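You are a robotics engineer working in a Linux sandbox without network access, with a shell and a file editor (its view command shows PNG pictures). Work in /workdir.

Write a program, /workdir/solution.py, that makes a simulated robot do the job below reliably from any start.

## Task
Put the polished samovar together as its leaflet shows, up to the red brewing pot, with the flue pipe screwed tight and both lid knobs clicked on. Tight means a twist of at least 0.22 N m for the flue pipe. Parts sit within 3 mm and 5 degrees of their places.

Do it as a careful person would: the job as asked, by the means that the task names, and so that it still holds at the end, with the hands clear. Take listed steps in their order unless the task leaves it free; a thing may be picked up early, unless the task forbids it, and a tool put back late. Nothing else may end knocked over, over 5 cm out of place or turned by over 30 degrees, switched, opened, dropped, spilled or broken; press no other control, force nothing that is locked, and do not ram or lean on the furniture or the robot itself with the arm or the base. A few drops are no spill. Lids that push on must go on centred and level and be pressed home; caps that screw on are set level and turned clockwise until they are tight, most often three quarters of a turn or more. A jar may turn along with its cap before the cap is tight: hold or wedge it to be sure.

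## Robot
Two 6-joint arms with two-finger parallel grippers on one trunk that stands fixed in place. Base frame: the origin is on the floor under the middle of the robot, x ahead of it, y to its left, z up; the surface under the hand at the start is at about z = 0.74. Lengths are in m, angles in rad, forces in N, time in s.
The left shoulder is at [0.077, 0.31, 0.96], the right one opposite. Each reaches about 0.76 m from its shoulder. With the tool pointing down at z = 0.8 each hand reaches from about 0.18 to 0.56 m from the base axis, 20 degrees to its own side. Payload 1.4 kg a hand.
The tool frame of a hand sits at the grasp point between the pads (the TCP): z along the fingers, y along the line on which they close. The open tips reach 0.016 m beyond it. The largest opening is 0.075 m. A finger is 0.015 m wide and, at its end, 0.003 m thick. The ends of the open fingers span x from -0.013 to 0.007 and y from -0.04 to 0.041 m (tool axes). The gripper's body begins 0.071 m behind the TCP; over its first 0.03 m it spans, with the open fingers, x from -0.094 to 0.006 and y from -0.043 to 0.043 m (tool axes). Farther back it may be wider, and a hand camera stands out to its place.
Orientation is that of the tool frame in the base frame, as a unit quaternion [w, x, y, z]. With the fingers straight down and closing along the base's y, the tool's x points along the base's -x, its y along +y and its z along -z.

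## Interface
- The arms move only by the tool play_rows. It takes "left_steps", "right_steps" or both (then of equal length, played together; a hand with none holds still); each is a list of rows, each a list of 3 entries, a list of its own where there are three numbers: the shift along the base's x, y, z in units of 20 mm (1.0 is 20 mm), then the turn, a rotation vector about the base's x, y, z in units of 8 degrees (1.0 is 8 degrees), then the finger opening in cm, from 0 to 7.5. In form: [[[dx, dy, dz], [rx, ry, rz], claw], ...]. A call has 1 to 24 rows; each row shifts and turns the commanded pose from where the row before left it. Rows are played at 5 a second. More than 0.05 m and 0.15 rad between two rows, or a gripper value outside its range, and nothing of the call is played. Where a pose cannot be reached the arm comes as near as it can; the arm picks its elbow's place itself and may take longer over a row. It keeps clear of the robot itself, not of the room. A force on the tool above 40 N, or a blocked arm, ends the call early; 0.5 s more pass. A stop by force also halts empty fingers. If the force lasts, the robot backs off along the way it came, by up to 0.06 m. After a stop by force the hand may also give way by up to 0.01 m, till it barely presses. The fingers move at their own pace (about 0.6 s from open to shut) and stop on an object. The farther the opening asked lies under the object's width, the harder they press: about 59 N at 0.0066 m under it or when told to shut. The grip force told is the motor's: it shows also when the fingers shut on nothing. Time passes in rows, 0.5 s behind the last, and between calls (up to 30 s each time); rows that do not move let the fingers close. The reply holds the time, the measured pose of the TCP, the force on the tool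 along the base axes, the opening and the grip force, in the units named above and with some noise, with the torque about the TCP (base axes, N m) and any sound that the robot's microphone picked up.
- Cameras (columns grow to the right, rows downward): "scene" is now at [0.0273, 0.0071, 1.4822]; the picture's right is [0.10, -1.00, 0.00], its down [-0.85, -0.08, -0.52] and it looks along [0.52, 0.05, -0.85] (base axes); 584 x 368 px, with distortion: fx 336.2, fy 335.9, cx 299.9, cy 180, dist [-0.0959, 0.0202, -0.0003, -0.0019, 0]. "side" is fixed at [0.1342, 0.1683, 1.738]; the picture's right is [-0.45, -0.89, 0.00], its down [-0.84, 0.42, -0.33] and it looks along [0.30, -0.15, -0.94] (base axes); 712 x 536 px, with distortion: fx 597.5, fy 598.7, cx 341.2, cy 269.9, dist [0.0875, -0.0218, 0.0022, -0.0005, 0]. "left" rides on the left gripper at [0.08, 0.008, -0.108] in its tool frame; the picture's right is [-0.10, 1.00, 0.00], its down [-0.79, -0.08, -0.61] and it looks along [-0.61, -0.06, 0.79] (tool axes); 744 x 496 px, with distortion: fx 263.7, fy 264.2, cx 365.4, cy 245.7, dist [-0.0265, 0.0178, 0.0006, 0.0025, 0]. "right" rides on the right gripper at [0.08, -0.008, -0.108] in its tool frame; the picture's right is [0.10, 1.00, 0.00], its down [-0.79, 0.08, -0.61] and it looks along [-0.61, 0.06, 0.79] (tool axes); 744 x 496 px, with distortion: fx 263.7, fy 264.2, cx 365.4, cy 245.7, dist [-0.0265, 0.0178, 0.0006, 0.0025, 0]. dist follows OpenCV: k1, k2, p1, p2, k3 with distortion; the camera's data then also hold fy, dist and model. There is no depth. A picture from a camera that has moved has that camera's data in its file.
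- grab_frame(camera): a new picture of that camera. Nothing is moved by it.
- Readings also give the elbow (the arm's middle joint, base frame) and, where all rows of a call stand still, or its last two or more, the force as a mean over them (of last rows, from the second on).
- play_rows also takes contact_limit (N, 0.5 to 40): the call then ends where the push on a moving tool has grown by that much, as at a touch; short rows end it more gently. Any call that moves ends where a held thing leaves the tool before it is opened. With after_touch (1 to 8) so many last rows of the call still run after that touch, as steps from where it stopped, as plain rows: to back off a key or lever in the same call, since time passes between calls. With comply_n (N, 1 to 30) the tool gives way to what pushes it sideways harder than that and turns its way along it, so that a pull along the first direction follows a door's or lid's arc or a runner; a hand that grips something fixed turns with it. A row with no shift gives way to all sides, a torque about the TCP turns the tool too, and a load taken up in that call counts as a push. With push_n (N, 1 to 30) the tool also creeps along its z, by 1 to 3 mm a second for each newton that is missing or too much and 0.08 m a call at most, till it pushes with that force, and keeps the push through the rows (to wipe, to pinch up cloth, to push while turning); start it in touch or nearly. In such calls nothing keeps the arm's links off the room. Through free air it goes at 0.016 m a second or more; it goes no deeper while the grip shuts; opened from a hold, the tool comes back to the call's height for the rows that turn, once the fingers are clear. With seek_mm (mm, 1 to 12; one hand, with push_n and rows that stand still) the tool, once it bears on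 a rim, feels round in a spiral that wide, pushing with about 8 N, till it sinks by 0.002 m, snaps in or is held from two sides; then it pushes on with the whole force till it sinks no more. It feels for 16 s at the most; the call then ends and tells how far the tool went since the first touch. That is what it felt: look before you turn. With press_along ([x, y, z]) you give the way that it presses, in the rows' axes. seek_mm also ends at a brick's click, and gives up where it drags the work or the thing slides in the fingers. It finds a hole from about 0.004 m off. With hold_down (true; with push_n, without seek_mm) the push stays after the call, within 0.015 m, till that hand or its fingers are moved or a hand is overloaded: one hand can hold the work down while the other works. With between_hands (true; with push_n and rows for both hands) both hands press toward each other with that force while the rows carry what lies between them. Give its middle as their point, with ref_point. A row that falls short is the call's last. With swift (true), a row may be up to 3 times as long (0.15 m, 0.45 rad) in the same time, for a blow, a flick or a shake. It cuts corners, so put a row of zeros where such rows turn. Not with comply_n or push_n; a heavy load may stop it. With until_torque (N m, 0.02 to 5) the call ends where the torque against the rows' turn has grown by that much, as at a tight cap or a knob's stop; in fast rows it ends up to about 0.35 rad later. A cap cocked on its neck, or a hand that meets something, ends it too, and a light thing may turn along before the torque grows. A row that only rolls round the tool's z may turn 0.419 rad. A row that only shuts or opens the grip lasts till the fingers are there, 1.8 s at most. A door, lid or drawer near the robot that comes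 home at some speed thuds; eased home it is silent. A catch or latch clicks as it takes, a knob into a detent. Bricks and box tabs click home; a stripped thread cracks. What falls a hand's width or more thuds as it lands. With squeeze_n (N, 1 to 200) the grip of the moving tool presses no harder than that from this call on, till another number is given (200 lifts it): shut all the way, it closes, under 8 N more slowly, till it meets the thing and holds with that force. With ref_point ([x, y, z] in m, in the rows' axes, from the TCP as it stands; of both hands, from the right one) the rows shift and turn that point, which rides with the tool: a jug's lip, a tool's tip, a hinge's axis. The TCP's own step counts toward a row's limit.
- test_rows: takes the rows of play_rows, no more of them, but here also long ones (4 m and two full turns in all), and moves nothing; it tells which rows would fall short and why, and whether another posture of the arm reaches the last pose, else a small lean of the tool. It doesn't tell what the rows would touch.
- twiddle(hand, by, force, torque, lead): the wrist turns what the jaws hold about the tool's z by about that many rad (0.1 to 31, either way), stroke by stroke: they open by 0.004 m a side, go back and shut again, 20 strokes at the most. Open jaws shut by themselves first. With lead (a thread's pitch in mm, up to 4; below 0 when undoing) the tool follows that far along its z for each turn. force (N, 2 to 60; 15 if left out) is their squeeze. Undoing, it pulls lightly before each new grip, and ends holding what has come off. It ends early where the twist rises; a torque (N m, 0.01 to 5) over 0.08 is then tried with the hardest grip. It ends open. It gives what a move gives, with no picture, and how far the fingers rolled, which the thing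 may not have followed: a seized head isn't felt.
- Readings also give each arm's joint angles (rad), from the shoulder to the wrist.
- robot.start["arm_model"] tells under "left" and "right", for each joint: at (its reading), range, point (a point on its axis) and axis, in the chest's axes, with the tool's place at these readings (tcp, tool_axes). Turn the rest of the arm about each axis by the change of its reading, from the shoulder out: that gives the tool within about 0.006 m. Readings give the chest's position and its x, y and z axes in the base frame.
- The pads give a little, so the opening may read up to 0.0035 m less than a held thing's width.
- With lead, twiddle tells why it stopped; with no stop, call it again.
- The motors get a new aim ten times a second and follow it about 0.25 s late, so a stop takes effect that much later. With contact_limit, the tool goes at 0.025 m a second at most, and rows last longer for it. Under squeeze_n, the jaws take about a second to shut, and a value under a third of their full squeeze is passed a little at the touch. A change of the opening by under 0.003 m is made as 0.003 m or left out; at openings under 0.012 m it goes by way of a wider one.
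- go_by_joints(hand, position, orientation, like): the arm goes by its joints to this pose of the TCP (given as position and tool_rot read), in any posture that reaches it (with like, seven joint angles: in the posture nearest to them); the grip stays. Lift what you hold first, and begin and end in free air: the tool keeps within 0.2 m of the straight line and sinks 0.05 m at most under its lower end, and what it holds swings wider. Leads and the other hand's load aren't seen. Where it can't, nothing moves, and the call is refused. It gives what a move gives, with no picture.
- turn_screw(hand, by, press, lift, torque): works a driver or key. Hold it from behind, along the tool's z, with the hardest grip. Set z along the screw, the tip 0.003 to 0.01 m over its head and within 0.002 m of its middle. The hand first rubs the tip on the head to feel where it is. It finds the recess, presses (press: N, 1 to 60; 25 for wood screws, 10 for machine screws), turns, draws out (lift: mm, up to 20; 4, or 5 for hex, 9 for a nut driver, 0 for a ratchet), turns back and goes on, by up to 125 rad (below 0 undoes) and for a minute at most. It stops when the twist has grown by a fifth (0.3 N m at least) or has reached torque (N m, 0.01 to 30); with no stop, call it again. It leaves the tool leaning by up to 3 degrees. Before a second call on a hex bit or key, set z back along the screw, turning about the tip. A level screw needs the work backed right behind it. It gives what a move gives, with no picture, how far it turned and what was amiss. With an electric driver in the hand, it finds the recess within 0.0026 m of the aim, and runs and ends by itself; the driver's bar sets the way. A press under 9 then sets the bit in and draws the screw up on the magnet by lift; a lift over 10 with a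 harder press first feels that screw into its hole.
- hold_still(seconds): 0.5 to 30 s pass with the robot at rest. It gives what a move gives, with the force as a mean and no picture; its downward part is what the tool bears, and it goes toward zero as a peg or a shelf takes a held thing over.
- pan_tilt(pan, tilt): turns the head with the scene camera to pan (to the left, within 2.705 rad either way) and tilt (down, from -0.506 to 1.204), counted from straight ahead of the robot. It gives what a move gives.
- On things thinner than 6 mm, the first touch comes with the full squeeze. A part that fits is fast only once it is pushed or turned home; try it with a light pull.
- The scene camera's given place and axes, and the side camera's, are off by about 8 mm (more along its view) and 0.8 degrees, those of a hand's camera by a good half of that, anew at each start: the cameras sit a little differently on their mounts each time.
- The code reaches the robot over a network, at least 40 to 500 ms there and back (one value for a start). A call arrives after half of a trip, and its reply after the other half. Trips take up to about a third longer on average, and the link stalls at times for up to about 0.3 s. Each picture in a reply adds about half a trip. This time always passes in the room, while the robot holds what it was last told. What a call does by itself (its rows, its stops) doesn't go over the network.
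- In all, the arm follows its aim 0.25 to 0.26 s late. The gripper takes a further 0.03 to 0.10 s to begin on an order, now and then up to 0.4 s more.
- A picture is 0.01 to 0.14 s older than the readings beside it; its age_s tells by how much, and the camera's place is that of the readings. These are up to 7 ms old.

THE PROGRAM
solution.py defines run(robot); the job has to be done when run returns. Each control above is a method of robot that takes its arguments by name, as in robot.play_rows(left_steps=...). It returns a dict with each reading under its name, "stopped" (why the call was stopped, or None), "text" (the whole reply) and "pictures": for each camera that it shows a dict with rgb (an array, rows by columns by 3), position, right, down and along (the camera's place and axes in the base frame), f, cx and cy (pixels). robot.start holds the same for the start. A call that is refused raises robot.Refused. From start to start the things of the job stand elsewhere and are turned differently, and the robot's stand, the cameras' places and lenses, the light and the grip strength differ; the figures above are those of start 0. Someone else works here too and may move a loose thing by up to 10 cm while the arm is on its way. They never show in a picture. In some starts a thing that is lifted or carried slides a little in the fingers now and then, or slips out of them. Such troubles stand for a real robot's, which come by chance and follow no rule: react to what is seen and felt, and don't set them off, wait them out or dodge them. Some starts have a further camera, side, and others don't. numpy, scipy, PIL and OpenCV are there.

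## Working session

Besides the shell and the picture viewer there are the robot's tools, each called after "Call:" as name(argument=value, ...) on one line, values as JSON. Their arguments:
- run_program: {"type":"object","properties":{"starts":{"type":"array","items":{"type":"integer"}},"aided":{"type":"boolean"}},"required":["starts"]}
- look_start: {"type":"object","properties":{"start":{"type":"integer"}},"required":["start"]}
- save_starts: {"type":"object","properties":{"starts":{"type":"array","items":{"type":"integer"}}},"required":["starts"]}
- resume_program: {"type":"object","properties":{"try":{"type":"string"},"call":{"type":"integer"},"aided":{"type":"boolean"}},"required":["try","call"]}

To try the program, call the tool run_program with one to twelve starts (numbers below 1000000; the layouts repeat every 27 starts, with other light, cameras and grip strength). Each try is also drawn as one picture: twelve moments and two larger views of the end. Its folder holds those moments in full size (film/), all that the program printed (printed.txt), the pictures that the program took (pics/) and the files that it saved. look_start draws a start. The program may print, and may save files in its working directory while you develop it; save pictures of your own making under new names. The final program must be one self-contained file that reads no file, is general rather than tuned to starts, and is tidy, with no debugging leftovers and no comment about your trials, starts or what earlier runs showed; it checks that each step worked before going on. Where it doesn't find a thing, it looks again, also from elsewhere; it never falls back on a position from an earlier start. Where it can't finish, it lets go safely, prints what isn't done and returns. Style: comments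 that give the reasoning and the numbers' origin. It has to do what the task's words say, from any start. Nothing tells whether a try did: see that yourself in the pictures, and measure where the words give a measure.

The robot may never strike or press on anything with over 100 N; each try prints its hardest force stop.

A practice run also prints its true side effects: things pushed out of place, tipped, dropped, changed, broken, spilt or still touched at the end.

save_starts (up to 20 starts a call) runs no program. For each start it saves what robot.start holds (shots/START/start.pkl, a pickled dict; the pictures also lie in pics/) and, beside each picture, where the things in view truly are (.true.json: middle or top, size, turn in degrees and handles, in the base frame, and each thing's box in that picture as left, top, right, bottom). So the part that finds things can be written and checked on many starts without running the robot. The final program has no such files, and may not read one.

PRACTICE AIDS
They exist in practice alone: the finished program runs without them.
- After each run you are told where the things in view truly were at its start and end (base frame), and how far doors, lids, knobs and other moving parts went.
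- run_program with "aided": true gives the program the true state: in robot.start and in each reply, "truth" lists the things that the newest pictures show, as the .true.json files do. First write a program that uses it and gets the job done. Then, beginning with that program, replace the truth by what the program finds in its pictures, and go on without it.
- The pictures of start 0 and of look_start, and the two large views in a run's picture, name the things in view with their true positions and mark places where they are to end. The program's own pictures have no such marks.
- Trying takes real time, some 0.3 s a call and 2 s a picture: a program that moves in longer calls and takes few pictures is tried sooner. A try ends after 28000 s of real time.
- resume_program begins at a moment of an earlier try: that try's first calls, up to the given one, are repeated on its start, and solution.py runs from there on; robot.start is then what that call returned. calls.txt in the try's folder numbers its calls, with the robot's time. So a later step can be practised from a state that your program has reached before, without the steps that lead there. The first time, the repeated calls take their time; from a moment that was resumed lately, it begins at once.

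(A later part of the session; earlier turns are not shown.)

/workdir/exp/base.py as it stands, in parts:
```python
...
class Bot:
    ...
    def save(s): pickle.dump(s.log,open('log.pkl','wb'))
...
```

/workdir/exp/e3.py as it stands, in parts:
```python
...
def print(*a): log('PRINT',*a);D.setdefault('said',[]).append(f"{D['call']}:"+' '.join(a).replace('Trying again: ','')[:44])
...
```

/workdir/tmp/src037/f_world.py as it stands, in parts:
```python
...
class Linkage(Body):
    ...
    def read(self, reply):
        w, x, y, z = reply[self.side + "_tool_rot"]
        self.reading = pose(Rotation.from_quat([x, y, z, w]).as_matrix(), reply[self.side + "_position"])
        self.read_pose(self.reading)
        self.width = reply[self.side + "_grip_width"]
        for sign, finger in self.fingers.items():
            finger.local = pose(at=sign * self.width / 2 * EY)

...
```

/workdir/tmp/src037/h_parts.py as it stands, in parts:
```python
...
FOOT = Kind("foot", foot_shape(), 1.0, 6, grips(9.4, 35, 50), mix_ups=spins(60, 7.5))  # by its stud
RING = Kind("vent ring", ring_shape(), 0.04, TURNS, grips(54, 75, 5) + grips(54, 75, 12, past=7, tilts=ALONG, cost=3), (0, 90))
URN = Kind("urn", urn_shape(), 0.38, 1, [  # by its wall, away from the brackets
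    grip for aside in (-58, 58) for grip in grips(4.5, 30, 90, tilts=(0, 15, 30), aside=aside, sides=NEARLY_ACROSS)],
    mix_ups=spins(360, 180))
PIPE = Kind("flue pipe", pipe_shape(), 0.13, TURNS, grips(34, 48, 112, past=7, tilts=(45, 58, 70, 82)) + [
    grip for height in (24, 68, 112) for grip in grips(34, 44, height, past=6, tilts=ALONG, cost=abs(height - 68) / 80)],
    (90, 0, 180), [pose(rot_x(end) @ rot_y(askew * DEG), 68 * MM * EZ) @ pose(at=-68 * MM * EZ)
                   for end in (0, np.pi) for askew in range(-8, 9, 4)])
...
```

```bash
cd /workdir && grep -n "STATE\|TURN foot\|MOVE" runs/048_start136/log.txt | cut -c1-200 | head -30; cat tools/yaws.py
```

```text
1:[1 1s] === STATE 0foot cpu 1
43:[32 76s] look r urn67 ring82 | TURN foot lead 8.5 yaw 38 t0 true [461.   5.] [740. 812.] t0 y-21.0
59:[48 121s] === STATE 0surveyed cpu 18
60:[48 121s] MOVE pipe left cost 1.2 tilt 108 w 34 from [284.1  29.1] to [535. 287. 757.]
82:[76 160s] MOVE foot left cost 0.4 tilt 24 w 9 from [461.9   9. ] to [340.  30. 740.]
103:[105 203s] === STATE 1ring cpu 23
105:[106 203s] MOVE ring left cost 0.6 tilt 12 w 54 from [342.6 155.2] to [339.2  30.5 770. ]
134:[139 244s] === STATE 2urn cpu 26
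136:[140 244s] MOVE urn left cost 0.3 tilt 15 w 5 from [364.1 305.6] to [338.6  31.  786.9]
166:[174 289s] === STATE 3pipe cpu 30
168:[175 289s] MOVE pipe left cost 2.2 tilt 90 w 34 from [535.1 355.2] to [424.  241.1 757. ]
191:[203 327s] MOVE pipe left cost 1.6 tilt 47 w 34 from [390.9 301. ] to [390. 300. 740.]
218:[231 369s] MOVE pipe left cost 0.9 tilt 0 w 34 from [390.9 300.8] to [339.9  31.1 797.9]
382:[433 657s] look l | TURN foot lead 63.8 yaw 12 t0 true [344.  36.] [740. 812.] t0 y-69.0
387:[438 664s] === STATE 4handle cpu 53
389:[439 664s] MOVE handle right cost 3.7 tilt 62 w 17 from [ 532.3 -194.8] to [404.6 -11.4 877. ]
427:[482 714s] === STATE 5handle cpu 57
429:[483 714s] MOVE handle right cost 3.7 tilt 62 w 17 from [ 530.8 -253.2] to [283.5  96.7 877.1]
458:[515 759s] === STATE 6key cpu 59
460:[516 759s] MOVE key right cost 2.0 tilt 24 w 31 from [ 356.2 -387.6] to [288.1 -20.9 814.4]
488:[548 805s] === STATE 7lid cpu 62
490:[549 805s] MOVE lid right cost 0.8 tilt 24 w 44 from [ 364.9 -152.5] to [345.   42.6 893.3]
524:[588 852s] === STATE 8knob cpu 65
526:[589 852s] MOVE knob left cost 0.9 tilt 12 w 18 from [464.4 167.1] to [311.   71.5 906.2]
557:[625 899s] === STATE 9knob cpu 68
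559:[626 899s] MOVE knob right cost 1.3 tilt 24 w 18 from [ 443.1 -279. ] to [378.2  13.6 906.5]
591:[661 945s] === STATE 10crown cpu 71
593:[662 945s] MOVE crown left cost 1.3 tilt 41 w 60 from [ 230.5 -126.9] to [344.3  42.2 919.3]
623:[698 999s] === STATE 11pot cpu 74
625:[699 999s] MOVE pot left cost 2.3 tilt 52 w 72 from [ 282.5 -324.5] to [344.4  42.  941.3]
import pickle,numpy as np,sys,glob,re
for d in sorted(glob.glob(f'/workdir/runs/{int(sys.argv[1]):03d}_start*'),key=lambda d:int(d.split('start')[1])):
    L=open(d+'/log.txt').read();m=re.search(r'\[(\d+) \d+s\] === STATE 3pipe',L)
    if not m: continue
    f=open(d+'/snaps.pkl','rb');last=None;out=''
    while 1:
        try: x=pickle.load(f)
        except EOFError: break
        if x['call']<int(m[1]): continue
        u={t['name']:t for t in x['truth']};r=np.array([u[k]['yaw'] for k in('samovar foot','vent ring','samovar urn')]+[1e3*v for v in u['samovar foot']['centre'][:2]])
        if last is None: last=r;out+=f'rel {(r[0]-r[2]+30)%60-30:.0f};'
        d_=(r-last+180)%360-180
        if np.abs(d_).max()>1.5: out+=f" {x['call']}:{d_.round().astype(int).tolist()}";last=r
    print(d.split('start')[1],out,'tight at',(re.search(r'\[(\d+) \d+s\] === STATE 4hand',L) or [0,0])[1])
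```

```bash
cd /workdir && python -c "
from PIL import Image
im=Image.open('runs/048_start136/film.png');print(im.size)
w,h=im.size
im.crop((0,int(h*.55),w,h)).save('tmp/a.png')
"; ls runs/048_start136 runs/048_start136/film; cat exp/e7.py; export OMP_NUM_THREADS=1; python tools/yaws.py 48
```

```text
(1280, 1000)
runs/048_start136:
calls.txt
film
film.png
log.txt
pics
printed.txt
snaps.pkl
solution.py
state_0foot.pkl
state_0surveyed.pkl
state_10crown.pkl
state_11pot.pkl
state_12cap.pkl
state_1ring.pkl
state_2urn.pkl
state_3pipe.pkl
state_4handle.pkl
state_5handle.pkl
state_6key.pkl
state_7lid.pkl
state_8knob.pkl
state_9knob.pkl

runs/048_start136/film:
00_0s.png
01_62s.png
02_118s.png
03_172s.png
04_258s.png
05_378s.png
06_582s.png
07_700s.png
08_800s.png
09_853s.png
10_997s.png
11_1106s.png
# experiment: turn the urn on the foot after the pipe is tight
def yaws(robot,tag):
    u={t['name']:t for t in D['truth']};log('YAWS',tag,[(k[-4:],u[k]['yaw'],(np.array(u[k]['centre'])*1e3).round().tolist()) for k in('samovar foot','vent ring','samovar urn','flue pipe')])
def run(robot):
    robot=Spy(robot)
    try:
        h=load_state(RESUME)
        for a in h.arms: a.reply=robot.start
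        foot,urn=h.the(FOOT),h.the(URN);h.eyes.glance();yaws(robot,'start')
        seen=[]
        for v in range(2):
            arm=h.go_and_see(foot,foot.pose(),66*DEG,seen);P=h.eyes.views([arm],but=[foot]);T0=foot.pose()
            for by in spins(60,5,-30):
                def guess():
                    h.world.turn(foot,by);h.world.turn(urn,inverse(by));h.world.loosen(foot,spread(.5,(0,0,8)));return 0
                for tr in h.world.trials(P,foot,[guess]): log('  PAD %.0f q%.0f ev %.1f yaw %.1f'%(bearing(by[:,0])/DEG,tr.quality*100,tr.evidence,bearing(tr.pose[:,0])/DEG%60))
        for turn in TURNS_TRIED:
            goal=urn.pose()@pose(rot_z(turn*DEG));pl=Planner(urn);move=pl.best(pl.picks(),[goal]);log('MOVE',move.arm.side,move.cost)
            h.grasp(urn,move);arm=move.arm;arm.load=0;yaws(robot,'held');start=urn.pose()
            for s in np.linspace(0,1,6)[1:]:
                arm.glide(start@pose(rot_z(s*turn*DEG))@inverse(urn.local),pace=2*MM);log('  moment',arm.reply[arm.side+'_moment'],'yaw %.1f'%(bearing(urn.pose()[:,0])/DEG))
            h.eyes.picture(arm);yaws(robot,'turned')
            h.leave(arm,foot);yaws(robot,'left');Poll(urn,spins(41,5,-20)).count([h.eyes.picture(arm)])
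        flush()
    except Exception:
        import traceback;log(traceback.format_exc());_print(traceback.format_exc()[-500:])
131 rel -1; tight at 447
136 rel 1; 398:[-21, -18, -18, 6, 15] 433:[-9, 6, 17, 0, -5] tight at 438
138 rel 0; 508:[-14, -3, 4, -2, 2] tight at 527
139 rel 1; tight at 391
```

View /workdir/tmp/a.png

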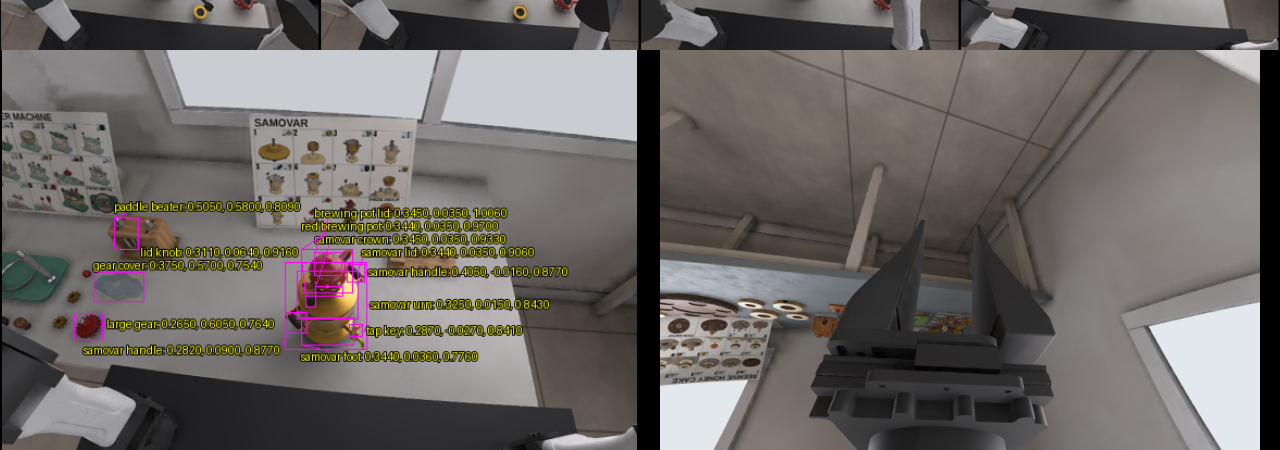

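```bash
cd /workdir && cat src/f_world.py src/l_survey.py
```

```text
# ----------------------------------------------------------------------------
# What is known of the scene. One Kalman filter holds the arms' and cameras'
# calibration together with the parts' poses, so that a hand's place relative to
# a part is known to a fraction of a millimetre though neither is in the room.
# ----------------------------------------------------------------------------

def spread(shift_mm, turn_deg):
    """Six standard deviations, from one or three of each kind."""
    return np.concatenate([np.broadcast_to(shift_mm, 3) * MM, np.broadcast_to(turn_deg, 3) * DEG])


class Body:
    """Something whose pose relative to a parent is estimated. Without a parent it is in the room."""

    def __init__(self, world, parent, local, doubt=None, shape=None):
        self.world, self.parent, self.local, self.shape = world, parent, local, shape
        self.slot = None if doubt is None else world.enrol(self, doubt)

    def pose(self):
        return self.parent.pose() @ self.local if self.parent else self.local

    def sensitivity(self):
        """How the pose changes with each number that the filter estimates."""
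        out = (adjoint(inverse(self.local)) @ self.parent.sensitivity() if self.parent
               else np.zeros((6, len(self.world.cov))))
        if self.slot:
            out[:, self.slot] += np.eye(6)
        return out

    def correct(self, step):
        self.local = nudged(self.local, step)

    def root(self):
        return self.parent.root() if self.parent else self

    def rides_on(self, other):
        return self is other or bool(self.parent and self.parent.rides_on(other))


class Linkage(Body):
    """An arm. Its true tool pose follows from the motors' readings and from `local`: the error of
    its base (6), the joints' offsets (6), their sag under gravity (3) and their present play (6)."""

    PLAY = np.array([0.07, 0.08, 0.08, 0.12, 0.12, 0.2]) * DEG
    BACKLASH = 0.15 * DEG  # of the first joint, either way; gravity takes up that of the others

    def __init__(self, world, side, start):
        doubt = np.concatenate([spread(12, 0.8), np.array([1, 1, 1, 3.5, 3, 3]) * DEG,
                                np.array([0.05, 0.12, 0.3]) * DEG, self.PLAY])
        super().__init__(world, None, np.zeros(21), doubt)
        self.side, self.load, self.q = side, 0.0, joints_read(side, start)
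        self.fingers = {sign: Body(world, self, pose(), shape=FINGERS[sign]) for sign in FINGERS}
        self.read(start)
        self.mount = inverse(forward(side, self.q)) @ Picture(start["pictures"][side]).told
        self.camera = Body(world, self, self.mount, spread((3, 3, 6), 0.45))
        self.q_seen = self.q

    def read(self, reply):
        w, x, y, z = reply[self.side + "_tool_rot"]
        self.reading = pose(Rotation.from_quat([x, y, z, w]).as_matrix(), reply[self.side + "_position"])
        self.read_pose(self.reading)
        self.width = reply[self.side + "_grip_width"]
        for sign, finger in self.fingers.items():
            finger.local = pose(at=sign * self.width / 2 * EY)

    def read_pose(self, T):
        q = joints_for(self.side, T)
        q[0] = np.clip(self.q[0], q[0] - self.BACKLASH, q[0] + self.BACKLASH)
        self.q = q
        self.torques = gravity_torques(chain(self.side, self.q), self.load)
        self.correct(0)

    def correct(self, step):
        self.local = self.local + step
        root = pose(at=shoulder(self.side))
        self.base = nudged(root, self.local[:6]) @ inverse(root)
        self.frames = self.frames_at(self.q, self.torques)

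    def offsets(self, torques):
        return self.local[6:12] + self.local[15:] + np.r_[0, self.local[12:15], 0, 0] * torques

    def frames_at(self, q, torques=None):
        offsets = self.offsets(self.torques if torques is None else torques)
        return [self.base @ T for T in chain(self.side, q + offsets)]

    def posture(self, T):
        """The readings at which the tool truly is at T."""
        return joints_for(self.side, inverse(self.base) @ T) - self.offsets(self.torques)

    def pose(self):
        return self.frames[-1]

    def sensitivity(self):
        out, joints = np.zeros((6, len(self.world.cov))), jacobian(self.frames)
        out[:, self.slot] = np.hstack([adjoint(inverse(self.pose()) @ self.base @ pose(at=shoulder(self.side))),
                                       joints, joints[:, 1:4] * self.torques[1:4], joints])
        return out

    def renew_play(self):
        """A joint that has moved since the last picture sits elsewhere in its play."""
        moved = np.abs(self.q - self.q_seen)
        kept = np.exp(-moved / 0.03 - moved.max() / 0.3)
        index = np.arange(self.slot.stop - 6, self.slot.stop)
        cov = self.world.cov
        cov[index] *= kept[:, None]
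        cov[:, index] *= kept
        cov[index, index] += (1 - kept ** 2) * self.PLAY ** 2
        self.correct(np.r_[np.zeros(15), (kept - 1) * self.local[15:]])
        self.q_seen = self.q

    def shapes(self, q=None, stalk=True):
        """All that the arm is made of, with poses: as it stands, or in the posture q."""
        frames = self.frames if q is None else self.frames_at(q)
        return ([(finger.shape, frames[-1] @ finger.local) for finger in self.fingers.values()]
                + [(PALM, frames[-1])] + [(CAMERA_STALK, frames[-1])] * stalk
                + [(shape, frames[j]) for j, shape in LIMB_SHAPES])


# A part that is where it is thought to be shows about 0.7 of its edges; up to 0.3 are matched by chance.
FITS, CHANCE = 0.45, 0.3
Trial = collections.namedtuple("Trial", "evidence quality pose state")


class World:
    def __init__(self):
        self.cov = np.zeros((0, 0))
        self.bodies, self.arms, self.things = [], [], []
        self.clutter = []  # clouds of points that stand for things outside the job
        self.heard = ""
        self.heading = 0.0  # of the table, which may stand askew to the robot
        self.table_edges = []
        self.trunk = Body(self, None, pose(), spread((8, 8, 1), (0.1, 0.1, 0.7)), TRUNK)

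    def enrol(self, body, doubt):
        known = len(self.cov)
        self.cov = np.pad(self.cov, (0, len(doubt)))
        self.cov[known:, known:] = np.diag(np.square(doubt))
        self.bodies.append(body)
        return slice(known, len(self.cov))

    def correct(self, step):
        for body in self.bodies:
            body.correct(step[body.slot])

    def relation(self, base, body):
        """The pose of `body` in the frame of `base` (None: the room), and its sensitivity."""
        if base is None:
            return body.pose(), body.sensitivity()
        T = inverse(base.pose()) @ body.pose()
        return T, body.sensitivity() - adjoint(inverse(T)) @ base.sensitivity()

    def doubt(self, base, body):
        H = self.relation(base, body)[1]
        return np.sqrt(np.diag(H @ self.cov @ H.T))

    def attach(self, body, parent):
        """From now on `body` moves with `parent`; what is known of it is kept."""
        local, H = self.relation(parent, body)
        F = np.eye(len(self.cov))
        F[body.slot] = H
        self.cov = F @ self.cov @ F.T
        body.parent, body.local = parent, local

    def turn(self, body, by):
        """Takes `body` to lie another way round: changed by the pose `by`, in its own axes."""
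        A = adjoint(inverse(by))
        self.cov[body.slot] = A @ self.cov[body.slot]
        self.cov[:, body.slot] = self.cov[:, body.slot] @ A.T
        body.local = body.local @ by

    def loosen(self, body, doubt, about=None):
        """Allows for `body` having moved by `doubt`, in the axes of the pose `about`."""
        A = np.eye(6) if about is None else adjoint(inverse(body.pose()) @ about)
        self.cov[body.slot, body.slot] += A * np.square(doubt) @ A.T

    def reset(self, body, parent, local, doubt, about=None):
        """Forgets what was known of `body`."""
        body.parent, body.local = parent, local
        self.cov[body.slot], self.cov[:, body.slot] = 0, 0
        self.loosen(body, doubt, about)

    def insist(self, base, body, T, doubt, about):
        """Takes it as measured that `body` is at T, relative to `base`, within `doubt` in the axes of `about`."""
        A = adjoint(inverse(about) @ body.pose())
        H = A @ self.relation(base, body)[1]
        gain = np.linalg.solve(H @ self.cov @ H.T + np.diag(np.square(doubt)), H @ self.cov).T
        self.correct(gain @ A @ change_between(body.pose(), T))
        self.shrink(gain @ H @ self.cov)

    def shrink(self, by):
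        self.cov = self.cov - (by + by.T) / 2

    def placed(self, camera, first=None):
        """Every shape that `camera` may see, with its pose."""
        bodies = [first, self.trunk] + [thing for thing in self.things if thing.found]
        return ([(body.shape, body.pose()) for body in dict.fromkeys(bodies) if body]
                + [item for arm in self.arms for item in arm.shapes(stalk=camera is not arm.camera)])

    def outline(self, picture, body):
        return Outline(picture, picture.camera.pose(), self.placed(picture.camera, body))

    def in_plain_view(self, picture, body):
        """Whether most of `body` should show."""
        camera = picture.camera.pose()
        rays = apply(body.pose(), body.shape.coarse_skin) - camera[:3, 3]
        free = cast(camera[:3, 3], unit(rays), self.placed(picture.camera, body)[1:])[0] > length(rays)
        return (free & picture.holds(picture.project(rays @ camera[:3, :3]))).mean() > 0.5

    def state(self):
        return self.cov.copy(), [(body.parent, body.local) for body in self.bodies]

    def restore(self, state):
        self.cov = state[0].copy()
        for body, (parent, local) in zip(self.bodies, state[1]):
            body.parent, body.local = parent, local
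        for arm in self.arms:
            arm.correct(0)

    def trials(self, pictures, body, guesses):
        """Fits `body` to some pictures once for each of `guesses`, and gives the outcomes, the best first.
        A guess changes what is assumed beforehand, and returns by how much better its fit has to be."""
        before, trials = self.state(), []
        for guess in guesses:
            handicap = guess()
            qualities, counts = np.array([self._fit(picture, body) for picture in pictures]).T
            if counts.any():
                quality = np.average(qualities, weights=np.sqrt(counts))
                trials.append(Trial((quality - handicap - CHANCE) * counts.sum(), quality, body.pose(), self.state()))
            self.restore(before)
        return sorted(trials, key=lambda trial: -trial.evidence)

    def sight(self, pictures, body, guesses=(lambda: 0,)):
        """Corrects the estimate by the best of the trials, if that fits. Gives its quality,
        or None if too little of the body is in view to tell."""
        for best in self.trials(pictures, body, guesses):
            if best.quality > FITS:
                self.restore(best.state)
            return best.quality

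    def _fit(self, picture, body):
        """The quality of the fit to one picture, and how much it counts."""
        camera, outline = picture.camera, self.outline(picture, body)
        if len(outline.pixels) < 12:
            return 0, 0
        seen_as, H = self.relation(camera, body)
        prior, total = H @ self.cov @ H.T + 1e-12 * np.eye(6), np.zeros(len(self.cov))

        # Far from its expected place, a body is first looked for as a whole.
        middle = outline.local.mean(0)
        moves = [picture.project(apply(nudged(seen_as, 1e-5 * e), middle)) for e in np.eye(7, 6)]
        A = (np.array(moves[:6]) - moves[6]).T / 1e-5
        left = prior
        if np.trace(A @ prior @ A.T) > 2 ** 2:
            weight = np.linalg.inv(A @ prior @ A.T + 0.3 * np.eye(2))
            total = self.cov @ H.T @ A.T @ weight @ outline.best_shift(picture, A @ prior @ A.T)
            left = prior - prior @ A.T @ weight @ A @ prior
            self.correct(total)
            outline = None
        J = (outline or self.outline(picture, body)).jacobian
        blur = np.clip(1.5 * np.sqrt(np.sum(J @ left * J) / max(len(J), 1)), 1.4, 5)

        while blur > 0.5:
            outline = outline or self.outline(picture, body)
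            if len(outline.pixels) < 12:
                return 0, 0
            # Three more unknowns take up what all edges share: a shift and a swelling, in pixels.
            J = np.column_stack([outline.jacobian, outline.normals, outline.outward])
            H = self.relation(camera, body)[1]
            stiff = np.diag(np.r_[np.zeros(6), 1 / 0.15 ** 2, 1 / 0.15 ** 2, 1 / 0.2 ** 2])
            stiff[:6, :6] = np.linalg.inv(H @ self.cov @ H.T + 1e-12 * np.eye(6))
            offsets, weights = outline.candidates(picture, 2.5 * blur + 1.5)
            now = fit = np.r_[H @ total, 0, 0, 0]
            # Edges are good to about 0.45 px, the shapes to 0.2 mm, and errors are alike over some 12 px.
            variance = (0.45 ** 2 + np.square(0.2 * MM * length(J[:, :3]))) * 12 / outline.spacing
            for tolerance in np.repeat([blur, max(0.7 * blur, 0.6)], 4):
                found, sure = matched(offsets, weights, J @ (fit - now), tolerance)
                w = sure * np.where(outline.signed, 1, 0.4) / variance
                information = stiff + J.T * w @ J
                fit = np.linalg.solve(information, J.T @ (w * (found + J @ now)))
            gain = self.cov @ H.T @ stiff[:6, :6]
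            self.correct(gain @ fit[:6] - total)
            total = gain @ fit[:6]
            telling = np.where(outline.signed, 1, 0.25)
            blur, outline = blur / 2, None
        odd = fit[:6] @ stiff[:6, :6] @ fit[:6]
        learnt = np.linalg.inv(stiff[:6, :6]) - np.linalg.inv(information)[:6, :6]
        self.shrink(gain @ learnt @ gain.T)
        return np.average(sure, weights=telling) * ramp(odd, 90, 40), telling.sum()


# ----------------------------------------------------------------------------
# Getting to know where everything is
# ----------------------------------------------------------------------------

class Stuck(Exception):
    """The job cannot be finished."""


class Survey(Hands):
    def __init__(self, robot):
        super().__init__(robot)
        # Large things come first: what they explain in a picture cannot be taken for a small one.
        for kind in (LEAFLET, LID, FOOT, URN, POT, HOLDER, CROWN, RING, PIPE, CAP, KEY, KNOB, KNOB):
            Thing(self.world, kind)
        for x in FORKS:
            fork = pose(rot_x(np.pi / 2), np.array([x, 0, 16.6]) * MM)
            self.world.reset(Thing(self.world, HANDLE), self.the(HOLDER), fork, spread(0.7, 1))
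        robot.pan_tilt(pan=0.08, tilt=0.95)  # takes in the table from the trunk to the top of the leaflet

    def the(self, kind):
        return next(thing for thing in self.world.things if thing.kind is kind)

    def go_and_see(self, thing, T, slant, seen_from):
        """Takes a hand to a new view of `thing` at T, and adds it to the places `seen_from`. Gives that hand, if any."""
        tallest = max((min(2 * other.shape.radius, 0.14) for other in self.missing()), default=0)
        arm, tool = viewpoint([arm for arm in self.arms if not arm.held], thing, T, slant, seen_from,
                              lowest=TABLE_Z + tallest + 50 * MM)
        if arm:
            self.travel(arm, tool)
            seen_from.append(arm.camera.pose()[:3, 3])
        return arm

    def find_all(self, guess=lambda picture, thing: None):
        """Finds what is missing: from the head, then from the hands round its last place and behind the urn,
        then all over the table. `guess` may find it elsewhere than on the table."""
        for arm in self.arms:
            if not arm.held:
                self.park(arm)
        overview = self.eyes.search()
        for arm in self.arms:
            # Till its camera has seen the parts, a hand may be centimetres from where it is read to be.
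            if self.world.doubt(None, arm)[3:].max() > 2 * DEG and self.the(URN).found + self.the(FOOT).found:
                self.travel(arm, arm.frames_at(arm.mirrored(OVERLOOK))[-1])
                self.eyes.search(arm)
        for thing in self.missing():
            seen_from, lying = [], thing.kind.ways_to_lie(thing.kind.rests[0])[0]
            places = [] if thing.first_place is None else [thing.pose(), thing.kind.at_rest(thing.pose())] * 2
            places += [trial.pose for merit, trial in overview.finds(thing)[:2] if merit > 1.4]
            if self.the(URN).found:  # it is tall enough to hide another part from the head
                eye, rim = overview.picture.told[:3, 3], apply(self.the(URN).pose(), 0.11 * EZ)
                places += 2 * [shifted(lying, on_level(eye, np.array([rim - eye]), TABLE_Z)[0] * [1, 1, 0])]
            all_over = [shifted(lying, [x, y, 0]) for y in (-0.2, 0.1, 0.4) for x in (0.25, 0.55)]
            for slant, T in [*itertools.product([45], places), *itertools.product([15, 45], all_over)]:
                if not thing.found and (arm := self.go_and_see(thing, T, slant * DEG, seen_from)):
                    guess(self.eyes.search(arm).picture, thing)
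                    del seen_from[:-2]
            if not thing.found:
                raise Stuck(f"{thing} cannot be found")
        self.world.clutter = overview.clutter()
        self.world.table_edges = self.world.table_edges or list(overview.table_edges())

    def examine(self, thing):
        """Sees from close by that `thing` is there, which way round it lies and, if it has strayed, whether it lies flat."""
        poll, seen_from = Poll(thing, thing.mix_ups()), []
        enough = 2.5 if thing.kind in (FOOT, LID) else 8  # about half the lead that a good view gives
        slant = (66 if thing.kind is FOOT else 40) * DEG  # the foot's pads show only from low down
        if thing.strayed:
            self.world.loosen(thing, spread(4, 6), pose(at=thing.middle()))
        for view in range(4):
            if (poll.lead < enough or thing.strayed and view < 2) and (
                    arm := self.go_and_see(thing, thing.pose(), slant, seen_from)):
                pictures = self.eyes.views([arm], but=[thing])
                quality = FITS if poll.count(pictures) else self.eyes.track(pictures, thing, thing)
                # Any two grey lines can pass for the pipe's sides, but they give neither of its ends a lead.
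                unproven = view == 3 and poll.lead <= (enough / 2 if thing.kind is PIPE else 0)
                if unproven or quality is not None and quality < CHANCE:
                    thing.false_places.append(thing.middle())
                    thing.set_found(False, maybe_hidden=thing.parent is not None)
                    self.eyes.search(arm)
                    raise Setback(f"{thing} is not where it was seen")
        if thing.strayed and (np.abs(change_between(thing.pose(), thing.kind.at_rest(thing.pose()))) < spread(2.5, 5)).all():
            self.rests(thing)
        thing.examined, thing.strayed = True, False
```

```bash
cd /workdir && grep -h "PAD\|YAWS\|VIEW\|MOVE" runs/038*/log.txt | cut -c1-170 | head -50; grep -n "^FOOT\|^URN\|^PIPE\b\|^PIPE =\|^PIPE_END" -A4 src/h_parts.py | head -50; grep -n "def spins" -A6 src/*.py
```

```text
[485 0s] YAWS start [('foot', 139.0, [358.0, 52.0, 776.0]), ('ring', 115.0, [358.0, 53.0, 782.0]), (' urn', -31.0, [343.0, 28.0, 843.0]), ('pipe', 153.0, [358.0, 52.0, 86
[485 0s] VIEW foot right d 0.27 el 24 apart [] cpu 0.8
[488 724s]   PAD -30 q69 ev 53.7 yaw 2.8
[488 724s]   PAD -25 q71 ev 56.1 yaw 7.6
[488 724s]   PAD -20 q70 ev 54.6 yaw 11.2
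[488 724s]   PAD -15 q71 ev 57.7 yaw 19.0
[488 724s]   PAD -10 q72 ev 58.7 yaw 18.6
[488 724s]   PAD -5 q73 ev 57.4 yaw 18.7
[488 724s]   PAD 0 q68 ev 52.7 yaw 27.2
[488 724s]   PAD 5 q67 ev 52.1 yaw 34.1
[488 724s]   PAD 10 q66 ev 50.2 yaw 35.4
[488 724s]   PAD 15 q65 ev 49.8 yaw 44.1
[488 724s]   PAD 20 q66 ev 50.6 yaw 48.9
[488 724s]   PAD 25 q67 ev 51.4 yaw 56.9
[488 724s] VIEW foot left d 0.27 el 36 apart [101] cpu 0.3
[491 733s]   PAD -30 q72 ev 48.5 yaw 56.5
[491 733s]   PAD -25 q72 ev 48.5 yaw 1.6
[491 733s]   PAD -20 q72 ev 47.7 yaw 8.0
[491 733s]   PAD -15 q72 ev 48.4 yaw 11.9
[491 733s]   PAD -10 q71 ev 46.8 yaw 16.8
[491 733s]   PAD -5 q73 ev 49.9 yaw 24.8
[491 733s]   PAD 0 q73 ev 49.2 yaw 27.8
[491 733s]   PAD 5 q72 ev 48.5 yaw 33.7
[491 733s]   PAD 10 q73 ev 49.6 yaw 39.2
[491 733s]   PAD 15 q72 ev 48.2 yaw 41.1
[491 733s]   PAD 20 q72 ev 49.8 yaw 46.0
[491 733s]   PAD 25 q72 ev 48.7 yaw 52.4
[491 733s] MOVE left 0.6531600226550914
[502 747s] YAWS held [('foot', 139.0, [358.0, 52.0, 776.0]), ('ring', 115.0, [358.0, 53.0, 782.0]), (' urn', -31.0, [343.0, 28.0, 843.0]), ('pipe', 153.0, [358.0, 52.0, 8
[508 753s] YAWS turned [('foot', 132.0, [358.0, 49.0, 776.0]), ('ring', 108.0, [357.0, 50.0, 782.0]), (' urn', -38.0, [340.0, 27.0, 843.0]), ('pipe', 146.0, [358.0, 49.0,
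[513 758s] YAWS left [('foot', 132.0, [358.0, 49.0, 776.0]), ('ring', 108.0, [357.0, 50.0, 782.0]), (' urn', -38.0, [340.0, 27.0, 843.0]), ('pipe', 146.0, [358.0, 49.0, 8
[514 758s] MOVE left 0.6407345812745202
[523 769s] YAWS held [('foot', 132.0, [358.0, 49.0, 776.0]), ('ring', 108.0, [357.0, 50.0, 782.0]), (' urn', -38.0, [340.0, 27.0, 843.0]), ('pipe', 146.0, [358.0, 49.0, 8
[529 775s] YAWS turned [('foot', 118.0, [358.0, 42.0, 776.0]), ('ring', 95.0, [358.0, 43.0, 782.0]), (' urn', -51.0, [335.0, 25.0, 843.0]), ('pipe', 132.0, [358.0, 42.0, 
[534 781s] YAWS left [('foot', 118.0, [358.0, 42.0, 776.0]), ('ring', 95.0, [358.0, 43.0, 782.0]), (' urn', -51.0, [335.0, 25.0, 843.0]), ('pipe', 132.0, [358.0, 42.0, 86
[535 781s] MOVE left 0.6677400961746759
[545 793s] YAWS held [('foot', 118.0, [358.0, 42.0, 776.0]), ('ring', 95.0, [358.0, 43.0, 782.0]), (' urn', -51.0, [335.0, 25.0, 843.0]), ('pipe', 132.0, [358.0, 42.0, 86
[551 799s] YAWS turned [('foot', 128.0, [357.0, 38.0, 776.0]), ('ring', 104.0, [356.0, 39.0, 782.0]), (' urn', -42.0, [337.0, 18.0, 843.0]), ('pipe', 142.0, [357.0, 38.0,
[556 804s] YAWS left [('foot', 128.0, [357.0, 38.0, 776.0]), ('ring', 104.0, [356.0, 39.0, 782.0]), (' urn', -42.0, [337.0, 18.0, 843.0]), ('pipe', 142.0, [357.0, 38.0, 8
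40:PIPE_END = Grip(0, 34, 56, 112)
41-KNOB_SIDES = grips(18, 30, 3.5) + grips(18, 30, 13, past=5, tilts=ALONG, cost=2)
42-KEY_BOW = [  # by its faces, or by its edges
43-    *(grip for askew in (0, -15, 15, -30, 30) for grip in grips(4.5, 34, 28, sides=ACROSS, askew=askew)),
44-    *grips(31.4, 48, 27, sides=(6, 18), cost=1), *grips(31.4, 48, 27, sides=(5, 7, 17, 19), cost=3)]
--
87:FOOT = Kind("foot", foot_shape(), 1.0, 6, grips(9.4, 35, 50), mix_ups=spins(60, 7.5))  # by its stud
88-RING = Kind("vent ring", ring_shape(), 0.04, TURNS, grips(54, 75, 5) + grips(54, 75, 12, past=7, tilts=ALONG, cost=3), (0, 90))
89:URN = Kind("urn", urn_shape(), 0.38, 1, [  # by its wall, away from the brackets
90-    grip for aside in (-58, 58) for grip in grips(4.5, 30, 90, tilts=(0, 15, 30), aside=aside, sides=NEARLY_ACROSS)],
91-    mix_ups=spins(360, 180))
92:PIPE = Kind("flue pipe", pipe_shape(), 0.13, TURNS, grips(34, 48, 112, past=7, tilts=(45, 58, 70, 82)) + [
93-    grip for height in (24, 68, 112) for grip in grips(34, 44, height, past=6, tilts=ALONG, cost=abs(height - 68) / 80)],
94-    (90, 0, 180), [pose(rot_x(end) @ rot_y(askew * DEG), 68 * MM * EZ) @ pose(at=-68 * MM * EZ)
95-                   for end in (0, np.pi) for askew in range(-8, 9, 4)])
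96-HANDLE = Kind("handle", handle_shape(), 0.01, TURNS, [  # by its middle, or by the ends of its pins
src/h_parts.py:83:def spins(span, step, first=0):
src/h_parts.py-84-    return [pose(rot_z(angle * DEG)) for angle in first + np.arange(0, span, step)]
src/h_parts.py-85-
src/h_parts.py-86-
src/h_parts.py-87-FOOT = Kind("foot", foot_shape(), 1.0, 6, grips(9.4, 35, 50), mix_ups=spins(60, 7.5))  # by its stud
src/h_parts.py-88-RING = Kind("vent ring", ring_shape(), 0.04, TURNS, grips(54, 75, 5) + grips(54, 75, 12, past=7, tilts=ALONG, cost=3), (0, 90))
src/h_parts.py-89-URN = Kind("urn", urn_shape(), 0.38, 1, [  # by its wall, away from the brackets
```

```bash
cd /workdir && cat tools/st.py; grep -n "class Thing" -A45 src/h_parts.py; sed -n 12,20p src/d_shapes.py; ls runs/*/state_4handle.pkl | wc -l
```

```text
"""exec this to get load_state and a plan drawing"""
import os,sys;os.environ['OMP_NUM_THREADS']=os.environ['OPENBLAS_NUM_THREADS']='1';os.makedirs('/workdir/tmp/st',exist_ok=True);os.chdir('/workdir/tmp/st')
exec(compile(open('/workdir/solution.py').read(),'/workdir/solution.py','exec'));print=_print
import glob
def state(run,start,name):
    h=load_state(glob.glob(f'/workdir/runs/{run:03d}_start{start}/state_{name}*.pkl')[0])
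    for a in h.arms: a.__dict__.setdefault('balked',[])
    w=h.world;w.__dict__.setdefault('heading',0.);w.__dict__.setdefault('table_edges',[])
    if 'trunk' not in w.__dict__: w.trunk=Body(w,None,pose(),spread((8,8,1),(.1,.1,.7)),TRUNK)
    return h
def plan(h,extra=(),out='/workdir/tmp/a.png'):
    im=np.full((640,1000,3),255,np.uint8)
    for P,c in [(TRUNK.skin,(0,0,0))]+[(P,(0,200,0)) for P in h.world.clutter]+[(P,(255,200,200)) for P in h.ghost]+[(t.skin(),(0,120,220)) for t in h.world.things if t.found]+[(P,(200,0,200)) for P in extra]:
        im[np.clip(640-P[:,0]*700,0,639).astype(int),np.clip(630-P[:,1]*700,0,999).astype(int)]=c
    for o,e in getattr(h.world,'table_edges',[]): cv2.line(im,*[(int(630-y*700),int(640-x*700)) for x,y in (o*e+s*np.array([-o[1],o[0]]) for s in(-1,1))],(120,120,120))
    cv2.imwrite(out,im);return im
118:class Thing(Body):
119-    def __init__(self, world, kind):
120-        super().__init__(world, None, pose(), np.zeros(6), kind.shape)
121-        world.things.append(self)
122-        self.kind = kind
123-        self.found = False
124-        self.first_place = None
125-        self.false_places = []  # where it seemed to be, till it was looked at from close by
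126-        self.maybe_hidden = False  # it is missing, but may still be where it was
127-        self.strayed = False  # it has been lost, and may lie in any way
128-        self.examined = False  # from close by, since it was last found
129-        self.put_back = 0  # how often, as it did not look right in the hand
130-        self.seat = None  # where it has been put in
131-
132-    def __str__(self):
133-        return "the " + self.kind.name
134-
135-    def set_found(self, found, maybe_hidden=False):
136-        self.examined, self.seat, self.maybe_hidden = False, None, maybe_hidden
137-        self.strayed |= not found
138-        for thing in self.group():
139-            thing.found = found
140-
141-    def middle(self):
142-        return apply(self.pose(), self.shape.centre)
143-
144-    def skin(self):
145-        return apply(self.pose(), self.shape.skin)
146-
147-    def hangs_over(self, thing):
148-        """Whether `thing` would knock it on being lifted."""
149-        gaps = [self.shape.distance(apply(inverse(self.pose()), thing.skin() + lift * MM * EZ), 3 * MM).min()
150-                for lift in range(0, 50, 10)]
151-        return min(gaps) < min(gaps[0] - 2 * MM, 0)
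152-
153-    def mix_ups(self):
154-        # From afar, small round things look much the same however they have fallen.
155-        if self.kind in (KNOB, CROWN, CAP) and self.strayed and not self.parent:
156-            return [inverse(self.pose()) @ self.kind.on_table(spin @ pose(rot_x(rest * DEG)), *self.middle()[:2])
157-                    for rest in self.kind.rests for spin in spins(360, 20 if rest % 180 else 360)]
158-        return self.kind.mix_ups
159-
160-    def call_in_doubt(self):
161-        self.examined, self.strayed = False, True
162-
163-    def group(self):


def foot_shape():
    plate = [(0, 9), (56, 9), (60, 10.9), (60, 14.8), (42.2, 19.9), (28.3, 26.7), (29, 28.5), (29, 30), (22, 30),
             (22, 38.1), (20.1, 40.1), (4.7, 40.1, STEEL), (4.7, 71, STEEL), (3.7, 72, STEEL), (0, 72)]
    pad = [(0, 0), (5.8, 0), (8.4, 3), (8.4, 10), (0, 10)]
    return Shape(Lathe(BRASS, plate), *(Lathe(BLACK, pad, 46.2 * rot_z(k * np.pi / 3) @ EX) for k in range(6)))


127
```

```bash
cd /workdir && sed -n 163,167p src/h_parts.py && diff -rq src tmp/src037; export OMP_NUM_THREADS=1; python - <<'EOF'
exec(open('tools/st.py').read())
print({k.name:round(k.shape.radius*1e3) for k in (FOOT,RING,URN,PIPE)})
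EOF
```

```text
    def group(self):
        """Itself and all that it carries, the largest first."""
        return sorted((thing for thing in self.world.things if thing.rides_on(self)), key=lambda t: -t.shape.radius)


Files src/i_space.py and tmp/src037/i_space.py differ
Files src/k_work.py and tmp/src037/k_work.py differ
Files src/m_job.py and tmp/src037/m_job.py differ
{'foot': 68, 'vent ring': 30, 'urn': 122, 'flue pipe': 70}
```

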